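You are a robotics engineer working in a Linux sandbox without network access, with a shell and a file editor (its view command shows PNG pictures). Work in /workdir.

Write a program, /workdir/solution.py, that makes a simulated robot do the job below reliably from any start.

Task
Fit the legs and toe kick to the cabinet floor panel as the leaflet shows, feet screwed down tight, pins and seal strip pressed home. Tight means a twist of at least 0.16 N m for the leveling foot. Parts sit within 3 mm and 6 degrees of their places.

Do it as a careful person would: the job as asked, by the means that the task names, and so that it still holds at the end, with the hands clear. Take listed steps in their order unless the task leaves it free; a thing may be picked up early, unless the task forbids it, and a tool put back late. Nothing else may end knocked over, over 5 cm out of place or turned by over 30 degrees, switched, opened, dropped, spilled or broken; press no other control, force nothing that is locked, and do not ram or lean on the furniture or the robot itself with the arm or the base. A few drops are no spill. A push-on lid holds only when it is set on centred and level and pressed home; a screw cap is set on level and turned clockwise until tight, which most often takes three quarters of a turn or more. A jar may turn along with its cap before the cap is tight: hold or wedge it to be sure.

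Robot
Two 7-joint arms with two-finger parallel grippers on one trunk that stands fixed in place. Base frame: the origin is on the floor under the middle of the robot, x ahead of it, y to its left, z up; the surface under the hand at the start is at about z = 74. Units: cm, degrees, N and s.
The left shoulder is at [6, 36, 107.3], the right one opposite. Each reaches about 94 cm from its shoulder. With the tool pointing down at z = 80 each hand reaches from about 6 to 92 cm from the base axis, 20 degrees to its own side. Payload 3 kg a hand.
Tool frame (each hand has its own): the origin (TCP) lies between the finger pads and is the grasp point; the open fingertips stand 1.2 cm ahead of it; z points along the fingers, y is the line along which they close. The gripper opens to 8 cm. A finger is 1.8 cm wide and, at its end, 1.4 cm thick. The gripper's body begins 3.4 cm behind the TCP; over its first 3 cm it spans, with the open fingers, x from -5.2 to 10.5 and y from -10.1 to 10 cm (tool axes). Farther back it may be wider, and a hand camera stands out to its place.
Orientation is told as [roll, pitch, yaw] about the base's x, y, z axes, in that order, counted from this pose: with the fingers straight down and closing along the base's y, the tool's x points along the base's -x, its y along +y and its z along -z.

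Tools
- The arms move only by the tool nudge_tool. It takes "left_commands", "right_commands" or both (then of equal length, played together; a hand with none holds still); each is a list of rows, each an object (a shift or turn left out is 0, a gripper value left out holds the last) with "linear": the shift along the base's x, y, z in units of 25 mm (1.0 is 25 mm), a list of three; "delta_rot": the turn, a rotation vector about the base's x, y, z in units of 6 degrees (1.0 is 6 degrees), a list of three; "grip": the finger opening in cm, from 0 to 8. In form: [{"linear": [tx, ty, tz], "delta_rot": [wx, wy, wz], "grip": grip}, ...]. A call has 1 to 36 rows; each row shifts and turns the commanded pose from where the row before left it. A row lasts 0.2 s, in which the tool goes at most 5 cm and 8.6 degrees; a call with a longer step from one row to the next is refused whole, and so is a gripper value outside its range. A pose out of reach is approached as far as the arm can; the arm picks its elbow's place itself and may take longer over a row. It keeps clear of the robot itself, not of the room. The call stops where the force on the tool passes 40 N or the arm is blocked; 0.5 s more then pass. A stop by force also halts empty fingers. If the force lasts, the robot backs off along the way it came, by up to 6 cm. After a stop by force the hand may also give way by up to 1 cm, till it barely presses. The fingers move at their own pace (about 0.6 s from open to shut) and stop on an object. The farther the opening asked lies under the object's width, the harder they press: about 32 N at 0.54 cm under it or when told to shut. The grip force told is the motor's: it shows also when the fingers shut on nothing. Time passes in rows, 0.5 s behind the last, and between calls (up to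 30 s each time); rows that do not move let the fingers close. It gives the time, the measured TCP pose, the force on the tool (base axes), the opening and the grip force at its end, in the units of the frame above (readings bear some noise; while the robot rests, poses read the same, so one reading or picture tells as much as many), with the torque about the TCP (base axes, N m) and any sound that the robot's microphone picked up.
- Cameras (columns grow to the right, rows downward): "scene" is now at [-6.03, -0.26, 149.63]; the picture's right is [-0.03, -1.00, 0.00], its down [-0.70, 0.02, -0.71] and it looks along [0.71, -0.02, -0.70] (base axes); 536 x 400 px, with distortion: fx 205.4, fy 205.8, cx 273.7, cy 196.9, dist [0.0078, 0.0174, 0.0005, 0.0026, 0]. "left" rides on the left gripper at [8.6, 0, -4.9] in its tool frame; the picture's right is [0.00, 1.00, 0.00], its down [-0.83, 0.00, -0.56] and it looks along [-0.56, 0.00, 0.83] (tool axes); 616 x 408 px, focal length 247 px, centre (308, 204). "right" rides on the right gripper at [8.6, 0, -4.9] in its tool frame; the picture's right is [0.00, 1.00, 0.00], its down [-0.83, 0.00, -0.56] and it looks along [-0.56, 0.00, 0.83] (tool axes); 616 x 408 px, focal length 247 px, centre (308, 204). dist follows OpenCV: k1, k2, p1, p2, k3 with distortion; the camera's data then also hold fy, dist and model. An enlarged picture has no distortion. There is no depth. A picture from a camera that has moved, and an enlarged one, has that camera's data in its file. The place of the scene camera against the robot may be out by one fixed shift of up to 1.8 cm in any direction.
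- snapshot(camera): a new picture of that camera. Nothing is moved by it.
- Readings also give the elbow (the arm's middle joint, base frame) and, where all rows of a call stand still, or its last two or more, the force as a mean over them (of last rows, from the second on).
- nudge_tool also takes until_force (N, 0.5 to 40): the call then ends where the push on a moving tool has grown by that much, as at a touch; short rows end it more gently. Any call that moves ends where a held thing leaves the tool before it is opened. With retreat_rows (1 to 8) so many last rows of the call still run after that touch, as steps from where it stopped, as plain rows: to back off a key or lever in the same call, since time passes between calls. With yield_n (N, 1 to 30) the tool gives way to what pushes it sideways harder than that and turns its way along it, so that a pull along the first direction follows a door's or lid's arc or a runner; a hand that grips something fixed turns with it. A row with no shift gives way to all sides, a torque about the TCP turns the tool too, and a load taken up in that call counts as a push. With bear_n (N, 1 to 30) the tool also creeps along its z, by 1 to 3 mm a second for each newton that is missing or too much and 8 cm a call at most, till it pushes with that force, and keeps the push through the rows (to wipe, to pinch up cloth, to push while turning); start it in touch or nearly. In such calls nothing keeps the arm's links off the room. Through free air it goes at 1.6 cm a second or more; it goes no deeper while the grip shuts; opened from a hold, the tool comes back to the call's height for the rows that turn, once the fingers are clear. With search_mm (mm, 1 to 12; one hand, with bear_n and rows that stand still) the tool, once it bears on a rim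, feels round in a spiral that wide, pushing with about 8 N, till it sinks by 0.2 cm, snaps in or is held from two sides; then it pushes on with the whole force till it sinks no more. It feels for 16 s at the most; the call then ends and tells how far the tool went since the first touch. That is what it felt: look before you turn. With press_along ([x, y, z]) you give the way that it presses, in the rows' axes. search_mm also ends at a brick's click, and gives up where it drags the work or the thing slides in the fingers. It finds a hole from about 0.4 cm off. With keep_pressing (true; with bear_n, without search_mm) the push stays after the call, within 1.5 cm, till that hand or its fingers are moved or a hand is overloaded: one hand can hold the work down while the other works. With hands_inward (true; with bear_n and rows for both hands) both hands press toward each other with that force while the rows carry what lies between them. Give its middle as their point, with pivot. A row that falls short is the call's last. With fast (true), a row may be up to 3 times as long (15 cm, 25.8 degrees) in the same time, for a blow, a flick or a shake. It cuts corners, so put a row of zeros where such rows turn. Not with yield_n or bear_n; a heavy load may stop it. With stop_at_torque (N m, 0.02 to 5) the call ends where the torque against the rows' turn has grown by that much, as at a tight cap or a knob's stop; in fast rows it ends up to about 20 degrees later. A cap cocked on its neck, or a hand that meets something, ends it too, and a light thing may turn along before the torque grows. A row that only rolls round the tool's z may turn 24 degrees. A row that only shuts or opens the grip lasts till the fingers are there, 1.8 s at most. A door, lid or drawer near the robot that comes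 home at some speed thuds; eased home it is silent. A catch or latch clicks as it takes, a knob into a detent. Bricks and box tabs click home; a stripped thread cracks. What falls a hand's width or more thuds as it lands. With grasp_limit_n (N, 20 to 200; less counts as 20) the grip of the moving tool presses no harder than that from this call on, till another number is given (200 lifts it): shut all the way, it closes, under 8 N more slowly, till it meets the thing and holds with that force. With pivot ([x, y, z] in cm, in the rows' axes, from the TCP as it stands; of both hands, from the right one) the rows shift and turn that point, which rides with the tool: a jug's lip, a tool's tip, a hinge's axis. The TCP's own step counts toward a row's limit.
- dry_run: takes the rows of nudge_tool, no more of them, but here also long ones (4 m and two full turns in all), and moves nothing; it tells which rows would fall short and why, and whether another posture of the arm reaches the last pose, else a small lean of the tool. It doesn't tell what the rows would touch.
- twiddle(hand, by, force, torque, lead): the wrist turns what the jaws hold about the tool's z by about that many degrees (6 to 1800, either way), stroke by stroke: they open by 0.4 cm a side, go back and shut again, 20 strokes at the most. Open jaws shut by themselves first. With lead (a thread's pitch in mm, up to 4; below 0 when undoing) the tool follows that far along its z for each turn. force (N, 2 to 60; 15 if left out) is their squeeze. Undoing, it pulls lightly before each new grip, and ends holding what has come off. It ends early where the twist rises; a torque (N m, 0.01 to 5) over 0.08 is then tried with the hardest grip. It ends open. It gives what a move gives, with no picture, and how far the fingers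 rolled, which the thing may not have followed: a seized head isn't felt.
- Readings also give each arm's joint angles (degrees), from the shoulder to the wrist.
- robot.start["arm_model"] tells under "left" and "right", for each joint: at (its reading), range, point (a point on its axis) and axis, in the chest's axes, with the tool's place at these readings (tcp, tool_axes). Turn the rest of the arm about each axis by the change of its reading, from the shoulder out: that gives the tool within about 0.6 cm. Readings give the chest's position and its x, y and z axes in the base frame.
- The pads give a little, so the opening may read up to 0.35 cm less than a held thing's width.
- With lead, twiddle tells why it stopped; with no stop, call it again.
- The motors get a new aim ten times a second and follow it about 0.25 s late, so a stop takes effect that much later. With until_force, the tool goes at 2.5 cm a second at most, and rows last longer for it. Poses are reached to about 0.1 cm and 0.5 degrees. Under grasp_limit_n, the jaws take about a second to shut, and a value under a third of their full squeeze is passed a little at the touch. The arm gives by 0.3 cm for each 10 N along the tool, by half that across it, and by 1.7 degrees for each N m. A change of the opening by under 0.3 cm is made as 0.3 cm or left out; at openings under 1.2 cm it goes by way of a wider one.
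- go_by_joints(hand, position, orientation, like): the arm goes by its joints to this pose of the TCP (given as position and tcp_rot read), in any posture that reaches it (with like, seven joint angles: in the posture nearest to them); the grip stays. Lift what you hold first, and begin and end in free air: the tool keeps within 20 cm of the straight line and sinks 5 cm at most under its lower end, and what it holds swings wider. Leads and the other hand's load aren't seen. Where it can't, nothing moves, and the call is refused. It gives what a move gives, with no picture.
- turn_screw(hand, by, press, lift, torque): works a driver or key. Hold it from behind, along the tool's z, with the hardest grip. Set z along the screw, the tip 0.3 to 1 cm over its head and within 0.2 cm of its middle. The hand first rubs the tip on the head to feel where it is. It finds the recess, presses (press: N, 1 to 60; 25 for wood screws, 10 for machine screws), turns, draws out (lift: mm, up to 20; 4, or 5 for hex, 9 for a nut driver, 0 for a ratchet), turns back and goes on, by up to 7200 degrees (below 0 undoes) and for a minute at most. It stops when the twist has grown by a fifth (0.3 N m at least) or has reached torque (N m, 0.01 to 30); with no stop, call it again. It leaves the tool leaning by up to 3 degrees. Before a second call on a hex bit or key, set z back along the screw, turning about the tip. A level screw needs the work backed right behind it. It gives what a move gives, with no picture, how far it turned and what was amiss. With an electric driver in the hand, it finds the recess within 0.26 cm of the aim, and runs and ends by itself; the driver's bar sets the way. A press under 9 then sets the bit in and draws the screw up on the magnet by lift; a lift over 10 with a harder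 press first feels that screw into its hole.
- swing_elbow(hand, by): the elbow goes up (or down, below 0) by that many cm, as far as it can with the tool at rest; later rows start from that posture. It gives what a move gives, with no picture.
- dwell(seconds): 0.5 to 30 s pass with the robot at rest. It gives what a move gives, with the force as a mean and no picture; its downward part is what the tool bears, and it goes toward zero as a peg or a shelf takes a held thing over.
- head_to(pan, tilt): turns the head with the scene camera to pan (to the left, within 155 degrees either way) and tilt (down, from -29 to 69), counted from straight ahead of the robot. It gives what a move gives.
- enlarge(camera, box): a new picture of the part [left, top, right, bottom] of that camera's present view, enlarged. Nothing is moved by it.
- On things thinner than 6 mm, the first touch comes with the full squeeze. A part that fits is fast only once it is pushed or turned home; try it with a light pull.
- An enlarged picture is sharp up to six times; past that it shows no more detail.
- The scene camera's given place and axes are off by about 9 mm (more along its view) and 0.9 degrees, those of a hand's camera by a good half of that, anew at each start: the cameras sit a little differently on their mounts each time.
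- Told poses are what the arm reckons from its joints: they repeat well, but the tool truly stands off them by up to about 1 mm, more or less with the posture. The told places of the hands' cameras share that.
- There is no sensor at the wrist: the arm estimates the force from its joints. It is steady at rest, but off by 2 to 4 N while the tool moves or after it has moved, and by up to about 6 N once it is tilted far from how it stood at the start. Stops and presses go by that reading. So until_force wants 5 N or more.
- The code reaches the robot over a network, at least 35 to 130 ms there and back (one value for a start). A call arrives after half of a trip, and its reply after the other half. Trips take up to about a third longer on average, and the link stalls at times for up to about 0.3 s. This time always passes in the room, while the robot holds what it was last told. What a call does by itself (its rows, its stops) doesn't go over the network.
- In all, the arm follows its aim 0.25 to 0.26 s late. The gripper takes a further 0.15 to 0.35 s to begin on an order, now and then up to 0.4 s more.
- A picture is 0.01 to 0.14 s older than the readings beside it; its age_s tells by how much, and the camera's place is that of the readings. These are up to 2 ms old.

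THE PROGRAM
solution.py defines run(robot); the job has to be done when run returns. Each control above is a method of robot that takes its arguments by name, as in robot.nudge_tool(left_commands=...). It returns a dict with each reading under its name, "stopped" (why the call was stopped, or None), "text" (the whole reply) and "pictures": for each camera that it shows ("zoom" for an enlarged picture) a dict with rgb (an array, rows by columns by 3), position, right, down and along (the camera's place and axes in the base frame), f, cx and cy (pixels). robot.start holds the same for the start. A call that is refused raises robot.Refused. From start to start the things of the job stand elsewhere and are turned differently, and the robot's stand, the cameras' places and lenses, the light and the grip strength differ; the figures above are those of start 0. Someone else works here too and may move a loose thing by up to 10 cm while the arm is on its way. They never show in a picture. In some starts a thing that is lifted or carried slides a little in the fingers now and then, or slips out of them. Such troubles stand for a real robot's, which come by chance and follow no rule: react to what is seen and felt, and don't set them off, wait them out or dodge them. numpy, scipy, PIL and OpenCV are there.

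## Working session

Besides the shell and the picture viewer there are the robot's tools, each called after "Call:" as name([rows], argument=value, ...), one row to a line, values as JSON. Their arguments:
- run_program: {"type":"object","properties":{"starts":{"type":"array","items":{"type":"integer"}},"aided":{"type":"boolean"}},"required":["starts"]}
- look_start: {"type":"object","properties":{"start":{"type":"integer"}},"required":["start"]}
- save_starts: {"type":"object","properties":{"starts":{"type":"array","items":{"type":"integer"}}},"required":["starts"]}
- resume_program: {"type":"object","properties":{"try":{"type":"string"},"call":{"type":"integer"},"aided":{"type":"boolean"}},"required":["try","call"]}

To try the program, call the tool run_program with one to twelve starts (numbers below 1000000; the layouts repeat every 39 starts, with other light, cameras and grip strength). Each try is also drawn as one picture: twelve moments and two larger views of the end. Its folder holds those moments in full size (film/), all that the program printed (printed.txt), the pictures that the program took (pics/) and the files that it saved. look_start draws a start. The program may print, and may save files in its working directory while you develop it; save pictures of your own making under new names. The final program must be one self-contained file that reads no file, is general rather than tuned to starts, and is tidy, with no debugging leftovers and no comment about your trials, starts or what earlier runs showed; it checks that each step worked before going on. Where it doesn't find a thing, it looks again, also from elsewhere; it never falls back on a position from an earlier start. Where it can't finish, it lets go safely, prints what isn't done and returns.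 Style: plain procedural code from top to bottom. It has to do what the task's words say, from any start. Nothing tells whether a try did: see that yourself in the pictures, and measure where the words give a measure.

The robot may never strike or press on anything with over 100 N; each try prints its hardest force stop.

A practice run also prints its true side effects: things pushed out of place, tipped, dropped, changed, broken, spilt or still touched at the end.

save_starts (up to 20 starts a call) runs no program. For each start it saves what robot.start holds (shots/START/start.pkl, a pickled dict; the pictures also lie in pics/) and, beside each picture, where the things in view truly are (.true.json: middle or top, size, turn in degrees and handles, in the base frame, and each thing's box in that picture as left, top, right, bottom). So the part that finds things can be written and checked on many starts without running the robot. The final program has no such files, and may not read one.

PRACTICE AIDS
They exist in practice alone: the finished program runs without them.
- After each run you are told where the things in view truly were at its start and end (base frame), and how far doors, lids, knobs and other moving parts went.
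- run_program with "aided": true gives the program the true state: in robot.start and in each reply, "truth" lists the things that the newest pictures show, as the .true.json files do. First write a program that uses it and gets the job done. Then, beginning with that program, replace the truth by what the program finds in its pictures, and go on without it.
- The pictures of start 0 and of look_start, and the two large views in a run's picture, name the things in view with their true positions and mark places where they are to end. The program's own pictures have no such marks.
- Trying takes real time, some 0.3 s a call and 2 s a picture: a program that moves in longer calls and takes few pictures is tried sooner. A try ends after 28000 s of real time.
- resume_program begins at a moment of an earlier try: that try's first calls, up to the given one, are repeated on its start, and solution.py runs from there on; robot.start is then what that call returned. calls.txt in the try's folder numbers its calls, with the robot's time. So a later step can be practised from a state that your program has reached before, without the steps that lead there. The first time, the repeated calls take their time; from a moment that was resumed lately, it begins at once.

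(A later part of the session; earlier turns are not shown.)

```bash
cd /workdir; ls; ls runs | tail -20; wc -l src/*; grep -E 'TROUBLE|DROPPED|found again|held|choose|unwind' runs/021_start*/log.txt | cut -c1-220 | head -150
```

```text
dev
pics
runs
shots
solution.py
src
start0
019_start50
019_start7
019_start8
019_start9
020_start78
020_start80
020_start82
020_start83
020_start88
020_start92
020_start94
020_start95
020_start96
020_start97
021_start1
021_start10
021_start14
021_start17
021_start4
021_start6
   203 src/a_geo.py
   219 src/b_vis.py
    96 src/c_search.py
   315 src/d_arm.py
    34 src/dev_hooks.py
   148 src/e_find.py
   116 src/f_plan.py
   675 src/g_steps.py
    98 src/h_main.py
    38 src/x_drop.py
    22 src/x_end.py
    13 src/x_resume.py
    35 src/x_seal.py
    33 src/x_test1.py
    84 src/x_test2.py
    40 src/x_test3.py
  2169 total
runs/021_start1/log.txt:[46 104] choose board right cost 0.296 [ 70.4 -22.   82.    2.7   0.   -0.    0. ] [76.7  0.3 83.2 89.6  0.  -0.   0. ] open 3.0 at [0.  0.  7.4]
runs/021_start1/log.txt:[57 148] choose seal right cost 0.489 [ 72.3 -28.6  75.5  -1.9   0.   -0.    0. ] [ 72.3 -28.6  75.5  -1.9   0.   -0.    0. ] open 3.5 at [0.   0.   1.45]
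runs/021_start1/log.txt:[66 165] DROPPED 70
runs/021_start1/log.txt:[73 179] found again seal [ 71.02 -25.71  75.31] yaw 92.7 lean 178.9 0.715 None
runs/021_start1/log.txt:[73 179] choose seal right cost 1.27 [ 83.  -25.1  75.6   2.7  -1.1  -0.1   0. ] [ 84.3 -29.   75.5  -1.9  -0.   -0.    0. ] open 3.5 at [ 0.   12.   -0.25]
runs/021_start1/log.txt:[79 219]     . r 4  [ 82.67 -25.07  78.12] [-0.7 -0.9  2.5] F [ 0.6 -0.4  0.1] g 0.0 25.3 q [ -3  66  20  60 -22  56  15] {'stopped': 'stopped in row 4 (right hand): the held thing left the tool'}
runs/021_start1/log.txt:[79 219] TROUBLE the seal slipped out of the fingers
runs/021_start1/log.txt:[86 232] found again seal [ 71.16 -25.72  75.3 ] yaw 92.6 lean 179.5 0.739 None
runs/021_start1/log.txt:[86 232] choose seal right cost 1.683 [ 83.1 -25.2  75.5 182.6  -0.5  -0.    0. ] [ 84.3 -29.   75.5 178.1  -0.   -0.    0. ] open 3.5 at [ 0.   12.   -0.25]
runs/021_start1/log.txt:[96 287] held seal by [-0.007  0.033  0.078] [-1.5 -0.3 -1. ] score 0.652
runs/021_start1/log.txt:[104 307] held seal by [0.019 0.078 0.216] [-0.5 -0.5  0.7] score 0.83
runs/021_start1/log.txt:[114 332] unwind left [-123.6   34.5  124.   143.9  -32.    61.6   22.4]
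runs/021_start1/log.txt:[116 337] unwind right [-148.4  -67.3  137.3   66.9   45.4   62.1 -191.2]
runs/021_start1/log.txt:[124 356] found again seal [ 72.39 -28.51  74.05] yaw -92.1 lean 1.2 0.765 None
runs/021_start1/log.txt:[124 356] choose seal right cost 0.913 [ 72.4 -28.5  76.  177.9  -1.2   0.1   0. ] [ 72.4 -28.5  76.  177.9  -1.2   0.1   0. ] open 3.5 at [0.   0.   1.95]
runs/021_start1/log.txt:[134 412] DROPPED 92.285
runs/021_start1/log.txt:[141 425] found again seal [ 72.12 -30.35  75.29] yaw 93.2 lean 179.8 0.707 None
runs/021_start1/log.txt:[141 425] choose seal right cost -0.721 [ 81.1 -29.8  75.5   3.2  -0.1   0.2   0. ] [ 81.3 -28.9  75.5  -1.9  -0.   -0.    0. ] open 3.5 at [ 0.    9.   -0.25]
runs/021_start1/log.txt:[148 472] TROUBLE the left hand does not reach where it is needed
runs/021_start1/log.txt:[160 498] found again seal [ 72.38 -28.69  75.37] yaw 88.1 lean 179.1 0.7 None
runs/021_start1/log.txt:[160 498] choose seal right cost -0.253 [ 81.4 -29.   75.6 178.1  -0.9  -0.1   0. ] [ 81.3 -28.9  75.5 178.1  -0.   -0.    0. ] open 3.5 at [ 0.    9.   -0.25]
runs/021_start1/log.txt:[170 553] held seal by [ 0.08   0.184 -0.068] [ 1.8 -0.2 -0.4] score 0.682
runs/021_start1/log.txt:[178 572] held seal by [-0.037  0.088  0.096] [-0.1 -0.1  0.6] score 0.808
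runs/021_start1/log.txt:[194 609] found again seal [ 72.44 -28.08  74.04] yaw 88.9 lean 0.8 0.794 None
runs/021_start1/log.txt:[194 609] choose seal right cost 1.178 [ 72.4 -28.   76.   -1.1  -0.8   0.    0. ] [ 72.4 -28.   76.   -1.1  -0.8   0.    0. ] open 3.5 at [0.   0.   1.95]
runs/021_start1/log.txt:[203 655] DROPPED 65.117
runs/021_start1/log.txt:[210 669] found again seal [ 71.04 -29.2   74.04] yaw 93.7 lean 1.1 0.801 None
runs/021_start10/log.txt:[46 102] choose board right cost 0.183 [ 72.9 -21.9  82.   -0.1   0.   -0.    0. ] [73.9 -0.8 83.2 96.   0.  -0.   0. ] open 3.0 at [0.  0.  7.4]
runs/021_start10/log.txt:[57 146] choose seal right cost 1.292 [ 76.  -28.3  76.    0.7   0.   -0.    0. ] [ 76.  -28.3  76.    0.7   0.   -0.    0. ] open 3.5 at [ 0.   -3.    1.95]
runs/021_start10/log.txt:[66 162] DROPPED 70
runs/021_start10/log.txt:[73 175] found again seal [ 66.98 -30.6   75.24] yaw 92.3 lean 178.4 0.573 None
runs/021_start10/log.txt:[73 175] choose seal right cost 0.065 [ 76.  -30.2  75.5   2.3  -1.6  -0.1   0. ] [ 82.  -28.2  75.5   0.7   0.   -0.    0. ] open 3.5 at [ 0.    9.   -0.25]
runs/021_start10/log.txt:[80 221] TROUBLE the left hand does not reach where it is needed
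runs/021_start10/log.txt:[92 246] found again seal [ 73.   -28.32  75.23] yaw 90.3 lean 178.5 0.687 None
runs/021_start10/log.txt:[92 246] choose seal right cost 0.042 [ 82.  -28.3  75.5   0.3  -1.5   0.    0. ] [ 82.  -28.2  75.5   0.7   0.   -0.    0. ] open 3.5 at [ 0.    9.   -0.25]
runs/021_start10/log.txt:[101 296] held seal by [ 0.101 -0.164 -0.2  ] [-1.  -0.7 -0.2] score 0.862
runs/021_start10/log.txt:[109 315] held seal by [-0.109  0.024  0.091] [-0.6  0.4  0.5] score 0.809
runs/021_start10/log.txt:[113 322] unwind left [-148.4  -63.1  141.1   33.    45.2  133.8  -73.8]
runs/021_start10/log.txt:[126 352] found again seal [ 73.1  -28.47  74.03] yaw 89.8 lean 1.4 0.793 None
runs/021_start10/log.txt:[126 352] choose seal right cost 1.824 [ 76.1 -28.4  75.5 179.8  -1.4  -0.    0. ] [ 76.1 -28.4  75.5 179.8  -1.4  -0.    0. ] open 3.5 at [ 0.   -3.    1.45]
runs/021_start10/log.txt:[136 407] DROPPED 67.598
runs/021_start10/log.txt:[143 420] found again seal [ 71.32 -30.19  75.26] yaw 82.9 lean 179.6 0.683 None
runs/021_start10/log.txt:[143 420] choose seal right cost 2.021 [ 79.8 -31.2  75.7 172.9  -0.4   0.1   0. ] [ 81.5 -28.2  75.7 180.7   0.   -0.    0. ] open 2.9 at [-0.    8.55 -0.5 ]
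runs/021_start10/log.txt:[152 474] held seal by [ 0.062  0.027 -0.105] [ 0.5  0.3 -0.2] score 0.845
runs/021_start10/log.txt:[160 493] held seal by [-0.103  0.018  0.002] [-0.6 -0.2  0.5] score 0.788
runs/021_start10/log.txt:[176 529] found again seal [ 73.07 -28.34  74.05] yaw 90.3 lean 1.6 0.793 None
runs/021_start10/log.txt:[176 529] choose seal right cost 3.072 [ 76.1 -28.3  75.5   0.3  -1.6  -0.2   0. ] [ 76.1 -28.3  75.5   0.3  -1.6  -0.2   0. ] open 3.5 at [ 0.   -3.    1.45]
runs/021_start10/log.txt:[185 574] DROPPED 72.93
runs/021_start10/log.txt:[192 589] found again seal [ 69.41 -28.75  75.13] yaw 99.9 lean 91.4 0.71 None
runs/021_start10/log.txt:[192 589] choose seal right cost 0.946 [ 78.4 -28.1  76.  187.9   1.4   0.2  -0. ] [ 82.  -28.2  75.9 180.7  -0.   -0.    0. ] open 2.6 at [-0.85  9.    0.6 ]
runs/021_start10/log.txt:[202 644] held seal by [ 0.101 -0.001 -0.098] [ 0.1 -0.2 -0.2] score 0.739
runs/021_start10/log.txt:[210 661] held seal by [-0.073  0.064 -0.252] [-0.5 -0.1  0.5] score 0.725
runs/021_start10/log.txt:[214 667] unwind left [-105.2  -17.3  127.4  108.    15.4   62.3  -73.8]
runs/021_start10/log.txt:[227 695] found again seal [ 73.1  -28.33  73.96] yaw 91.0 lean 1.5 0.797 None
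runs/021_start14/log.txt:[46 100] choose board right cost 0.178 [ 72.  -22.3  82.    0.7   0.   -0.    0. ] [75.7  0.  83.2 94.   0.  -0.   0. ] open 3.0 at [0.  0.  7.4]
runs/021_start14/log.txt:[57 142] choose seal right cost 0.49 [ 74.6 -28.2  76.    1.2   0.   -0.    0. ] [ 74.6 -28.2  76.    1.2   0.   -0.    0. ] open 3.5 at [0.   0.   1.95]
runs/021_start14/log.txt:[66 158] DROPPED 70
runs/021_start14/log.txt:[73 171] found again seal [ 70.01 -28.41  74.07] yaw 94.2 lean 2.1 0.755 None
runs/021_start14/log.txt:[83 222] found again seal [ 75.63 -28.35  74.07] yaw 93.7 lean 1.7 0.782 None
runs/021_start14/log.txt:[83 222] choose seal right cost 1.261 [ 75.6 -28.3  76.    3.7  -1.7   0.    0. ] [ 75.6 -28.3  76.    3.7  -1.7   0.    0. ] open 3.5 at [0.   0.   1.95]
runs/021_start14/log.txt:[92 268] DROPPED 92.501
runs/021_start14/log.txt:[99 281] found again seal [ 69.39 -27.08  74.04] yaw 88.0 lean 1.2 0.705 None
runs/021_start14/log.txt:[99 281] choose seal right cost 1.572 [ 69.4 -27.   76.   -2.   -1.2   0.2   0. ] [ 69.4 -27.   76.   -2.   -1.2   0.2   0. ] open 3.5 at [0.   0.   1.95]
runs/021_start14/log.txt:[108 327] DROPPED 86.58
runs/021_start14/log.txt:[115 340] found again seal [ 70.4  -27.29  74.06] yaw 91.7 lean 0.3 0.702 None
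runs/021_start17/log.txt:[46 100] choose board right cost 0.148 [ 70.1 -22.1  82.    1.2   0.   -0.    0. ] [72.9 -0.4 83.2 80.4  0.  -0.   0. ] open 3.0 at [0.  0.  7.4]
runs/021_start17/log.txt:[57 142] choose seal right cost 0.471 [ 72.7 -27.7  76.   -0.7   0.   -0.    0. ] [ 72.7 -27.7  76.   -0.7   0.   -0.    0. ] open 3.5 at [0.   0.   1.95]
runs/021_start17/log.txt:[66 159] DROPPED 70
runs/021_start17/log.txt:[73 172] found again seal [ 71.96 -29.86  75.28] yaw 93.7 lean 179.5 0.664 None
runs/021_start17/log.txt:[73 172] choose seal right cost 1.466 [ 83.9 -29.1  75.5   3.7  -0.5   0.3   0. ] [ 84.7 -27.8  75.5  -0.7  -0.   -0.    0. ] open 3.5 at [ 0.   12.   -0.25]
runs/021_start17/log.txt:[80 218] TROUBLE the left hand does not reach where it is needed
runs/021_start17/log.txt:[92 243] found again seal [ 72.87 -27.63  75.3 ] yaw 88.8 lean 179.3 0.685 None
runs/021_start17/log.txt:[92 243] choose seal right cost 0.751 [ 82.3 -27.8  75.5 178.8  -0.7   0.1   0. ] [ 82.2 -27.8  75.5 179.3  -0.   -0.    0. ] open 3.5 at [ 0.    9.45 -0.25]
runs/021_start17/log.txt:[102 299] held seal by [0.1   0.22  0.075] [ 1.1 -0.4 -0.3] score 0.781
runs/021_start17/log.txt:[110 318] held seal by [-0.008  0.08   0.025] [-0.3  0.7  0.4] score 0.72
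runs/021_start17/log.txt:[120 345] unwind left [-120.9   36.4  121.7  143.5  -34.6   62.1   24. ]
runs/021_start17/log.txt:[128 362] found again seal [ 78.34 -45.23  74.02] yaw 29.8 lean 0.6 0.717 None
runs/021_start17/log.txt:[128 362] choose seal right cost 0.053 [ 78.3 -45.2  75.5 -60.2   0.6  -0.1   0. ] [ 78.3 -45.2  75.5 -60.2   0.6  -0.1   0. ] open 3.5 at [0.   0.   1.45]
runs/021_start17/log.txt:[137 409] DROPPED 80.44
runs/021_start17/log.txt:[144 422] found again seal [ 69.05 -28.71  74.13] yaw 95.6 lean 1.2 0.727 None
runs/021_start17/log.txt:[144 422] choose seal right cost 1.979 [ 72.  -28.4  76.1   5.6  -1.2   0.1   0. ] [ 72.  -28.4  76.1   5.6  -1.2   0.1   0. ] open 3.5 at [ 0.   -3.    1.95]
runs/021_start17/log.txt:[153 469] DROPPED 94.89
runs/021_start17/log.txt:[160 482] found again seal [ 68.91 -27.77  75.34] yaw 94.9 lean 178.9 0.666 None
runs/021_start17/log.txt:[160 482] choose seal right cost 2.492 [ 59.9 -28.5  75.6   4.9  -1.1   0.1   0. ] [ 81.7 -27.8  75.5 179.3   0.    0.   -0. ] open 2.9 at [ 0.   -9.   -0.25]
runs/021_start17/log.txt:[167 528] TROUBLE the left hand does not reach where it is needed
runs/021_start17/log.txt:[179 557] found again seal [ 72.72 -27.51  75.3 ] yaw -91.3 lean 179.2 0.697 None
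runs/021_start17/log.txt:[179 557] choose seal right cost 2.033 [ 82.2 -27.7  75.5  -1.3  -0.7   0.2   0. ] [ 82.2 -27.8  75.5  -0.7   0.    0.   -0. ] open 3.5 at [-0.   -9.45 -0.25]
runs/021_start17/log.txt:[186 602] TROUBLE the left hand does not reach where it is needed
runs/021_start17/log.txt:[198 628] found again seal [ 73.1  -27.63  75.3 ] yaw -90.8 lean 179.3 0.699 None
runs/021_start17/log.txt:[198 628] choose seal right cost 2.231 [ 82.6 -27.8  75.5 179.2  -0.7   0.1   0. ] [ 82.2 -27.8  75.5 179.3   0.    0.   -0. ] open 3.5 at [ 0.   -9.45 -0.25]
runs/021_start17/log.txt:[208 683] held seal by [0.031 0.192 0.071] [ 1.1 -0.1 -0.5] score 0.734
runs/021_start17/log.txt:[216 702] held seal by [-0.161  0.062  0.046] [-0.4  0.8  0.7] score 0.743
runs/021_start17/log.txt:[232 741] found again seal [ 78.63 -44.96  74.06] yaw 30.0 lean 0.7 0.716 None
runs/021_start4/log.txt:[46 105] choose board right cost 0.17 [ 68.9 -22.4  82.    0.9   0.   -0.    0. ] [73.   0.5 83.2 90.8  0.  -0.   0. ] open 3.0 at [0.  0.  7.4]
runs/021_start4/log.txt:[57 148] choose seal right cost 0.484 [ 72.8 -27.8  76.   -0.6   0.   -0.    0. ] [ 72.8 -27.8  76.   -0.6   0.   -0.    0. ] open 3.5 at [0.   0.   1.95]
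runs/021_start4/log.txt:[66 164] DROPPED 70
runs/021_start4/log.txt:[73 178] found again seal [ 69.89 -26.88  75.08] yaw -98.6 lean 91.6 0.709 None
runs/021_start4/log.txt:[73 178] choose seal right cost 1.016 [ 78.9 -26.3  76.1  -0.1  -1.6   0.2   0. ] [ 81.8 -27.9  76.2  -0.6   0.   -0.    0. ] open 2.6 at [-1.1 -9.   0.6]
runs/021_start4/log.txt:[80 224] TROUBLE the left hand does not reach where it is needed
runs/021_start4/log.txt:[92 250] found again seal [ 72.95 -28.39  75.14] yaw -99.4 lean 91.1 0.71 None
runs/021_start4/log.txt:[92 250] choose seal right cost -0.081 [ 64.  -27.7  76.   -0.7  -1.1   0.2   0. ] [ 63.8 -27.7  75.9  -0.6   0.   -0.    0. ] open 2.6 at [-0.85  9.    0.6 ]
runs/021_start4/log.txt:[101 301] held seal by [ 0.07   0.185 -0.032] [ 0.4 -0.3  0.3] score 0.711
runs/021_start4/log.txt:[109 319] held seal by [0.01  0.071 0.101] [-0.8 -0.6  0.4] score 0.754
runs/021_start4/log.txt:[119 342] unwind left [-121.9   35.8  122.3  143.7  -33.9   62.    23.9]
runs/021_start4/log.txt:[127 362] found again seal [ 72.93 -27.7   74.07] yaw 88.6 lean 0.5 0.755 None
runs/021_start4/log.txt:[127 362] choose seal right cost 0.823 [ 72.9 -27.7  76.  178.6  -0.5   0.2   0. ] [ 72.9 -27.7  76.  178.6  -0.5   0.2   0. ] open 3.5 at [0.   0.   1.95]
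runs/021_start4/log.txt:[137 418] DROPPED 67.741
runs/021_start4/log.txt:[144 432] found again seal [ 70.82 -30.89  75.26] yaw 93.3 lean 179.7 0.585 None
runs/021_start4/log.txt:[144 432] choose seal right cost 1.735 [ 82.8 -30.2  75.7   3.3  -0.1   0.3   0. ] [ 84.8 -27.9  75.7  -0.6  -0.   -0.    0. ] open 3.5 at [ 0.  12.  -0.5]
runs/021_start4/log.txt:[151 478] TROUBLE the left hand does not reach where it is needed
runs/021_start4/log.txt:[163 504] found again seal [ 73.07 -27.79  75.26] yaw 89.0 lean 179.7 0.682 None
runs/021_start4/log.txt:[163 504] choose seal right cost -0.517 [ 82.1 -28.   75.5 179.   -0.3   0.2   0. ] [ 81.8 -27.9  75.5 179.4  -0.   -0.    0. ] open 3.5 at [ 0.    9.   -0.25]
runs/021_start4/log.txt:[171 555] TROUBLE the left hand does not reach where it is needed
runs/021_start4/log.txt:[183 584] found again seal [ 72.92 -27.76  75.22] yaw 89.1 lean 179.6 0.666 None
runs/021_start4/log.txt:[183 584] choose seal right cost -0.166 [ 81.9 -27.9  75.4  -0.9  -0.3   0.2   0. ] [ 81.8 -27.9  75.5  -0.6  -0.   -0.    0. ] open 3.5 at [ 0.    9.   -0.25]
runs/021_start4/log.txt:[190 630] TROUBLE the left hand does not reach where it is needed
runs/021_start4/log.txt:[202 656] found again seal [ 72.66 -27.77  75.27] yaw 89.2 lean 179.5 0.693 None
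runs/021_start4/log.txt:[202 656] choose seal right cost 0.544 [ 81.7 -27.9  75.5 179.2  -0.4   0.2   0. ] [ 81.8 -27.9  75.5 179.4  -0.   -0.    0. ] open 3.5 at [ 0.    9.   -0.25]
runs/021_start4/log.txt:[210 707] TROUBLE the left hand does not reach where it is needed
runs/021_start4/log.txt:[222 737] found again seal [ 72.9  -27.78  75.24] yaw 89.2 lean 179.5 0.677 None
runs/021_start4/log.txt:[222 737] choose seal right cost 0.534 [ 81.9 -27.9  75.5  -0.8  -0.4   0.3   0. ] [ 81.8 -27.9  75.5  -0.6  -0.   -0.    0. ] open 3.5 at [ 0.    9.   -0.25]
runs/021_start4/log.txt:[229 783] TROUBLE the left hand does not reach where it is needed
runs/021_start6/log.txt:[46 103] choose board right cost 0.186 [ 74.6 -21.6  82.   -3.    0.   -0.    0. ] [72.9  1.3 83.2 93.6  0.  -0.   0. ] open 3.0 at [0.  0.  7.4]
runs/021_start6/log.txt:[57 146] choose seal right cost 0.489 [ 78.4 -27.8  76.   -1.9   0.   -0.    0. ] [ 78.4 -27.8  76.   -1.9   0.   -0.    0. ] open 3.5 at [0.   0.   1.95]
runs/021_start6/log.txt:[66 163] DROPPED 70
runs/021_start6/log.txt:[73 176] found again seal [ 69.74 -30.65  75.19] yaw 90.6 lean 179.2 0.691 None
runs/021_start6/log.txt:[73 176] choose seal right cost 0.278 [ 78.6 -30.6  75.7   0.6  -0.6  -9.9   0. ] [ 87.2 -28.1  75.7  -1.9  -0.3 -10.    0. ] open 3.5 at [ 0.    8.81 -0.48]
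runs/021_start6/log.txt:[81 227] TROUBLE the left hand does not reach where it is needed
runs/021_start6/log.txt:[93 256] found again seal [ 78.56 -27.68  75.19] yaw -91.8 lean 178.6 0.678 None
runs/021_start6/log.txt:[93 256] choose seal right cost 0.849 [ 69.6 -27.4  75.5  -1.8  -1.4   0.1   0. ] [ 69.4 -27.5  75.5  -1.9   0.    0.   -0. ] open 2.9 at [ 0.    9.   -0.25]
runs/021_start6/log.txt:[102 307] held seal by [ 0.112  0.114 -0.067] [-0.7  0.2 -0.6] score 0.82
runs/021_start6/log.txt:[110 326] held seal by [-0.142 -0.118  0.095] [-0.5  0.3  1.7] score 0.664
runs/021_start6/log.txt:[114 333] unwind left [-152.5  -66.7  144.1   24.    46.7  136.3  -69.6]
runs/021_start6/log.txt:[127 363] found again seal [ 78.64 -27.86  74.07] yaw 87.6 lean 2.7 0.732 None
runs/021_start6/log.txt:[127 363] choose seal right cost 2.761 [ 78.6 -27.8  75.5 177.6  -2.7   0.2   0. ] [ 78.6 -27.8  75.5 177.6  -2.7   0.2   0. ] open 2.9 at [0.   0.   1.45]
runs/021_start6/log.txt:[137 418] DROPPED 65.933
runs/021_start6/log.txt:[144 431] found again seal [ 70.02 -28.71  74.  ] yaw 91.6 lean 2.9 0.728 None
runs/021_start6/log.txt:[144 431] choose seal right cost 1.072 [ 70.  -28.6  75.7 181.6  -2.9  -0.1   0. ] [ 70.  -28.6  75.7 181.6  -2.9  -0.1   0. ] open 3.5 at [0.  0.  1.7]
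runs/021_start6/log.txt:[154 486] DROPPED 82.323
runs/021_start6/log.txt:[161 500] found again seal [ 68.21 -25.92  75.26] yaw 89.2 lean 179.2 0.698 None
runs/021_start6/log.txt:[161 500] choose seal right cost 0.343 [ 59.2 -25.8  75.5  -0.8   0.8  -0.    0. ] [ 69.4 -27.5  75.5  -1.9  -0.   -0.    0. ] open 3.5 at [ 0.   -9.   -0.25]
runs/021_start6/log.txt:[168 546] TROUBLE the left hand does not reach where it is needed
runs/021_start6/log.txt:[180 570] found again seal [ 78.45 -27.81  75.2 ] yaw 87.6 lean 178.7 0.68 None
runs/021_start6/log.txt:[180 570] choose seal right cost 0.038 [ 87.2 -28.2  75.7  -2.2  -1.7  -9.9   0. ] [ 87.2 -28.1  75.7  -1.9  -0.3 -10.    0. ] open 3.5 at [ 0.    8.81 -0.48]
runs/021_start6/log.txt:[189 621] held seal by [-0.124  0.051 -0.072] [-0.2 -0.5 -0.2] score 0.755
runs/021_start6/log.txt:[197 640] held seal by [ 0.028  0.119 -0.264] [-0.9  1.   0.7] score 0.748
runs/021_start6/log.txt:[201 648] unwind left [  6.1  68.6  50.2  26.8 -20.4 132.2 -53.1]
runs/021_start6/log.txt:[208 666] unwind right [-130.8  -51.5  134.   102.8   48.9   48.2  -19.4]
runs/021_start6/log.txt:[216 684] found again seal [ 78.58 -27.83  74.01] yaw 87.6 lean 1.7 0.795 None
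```

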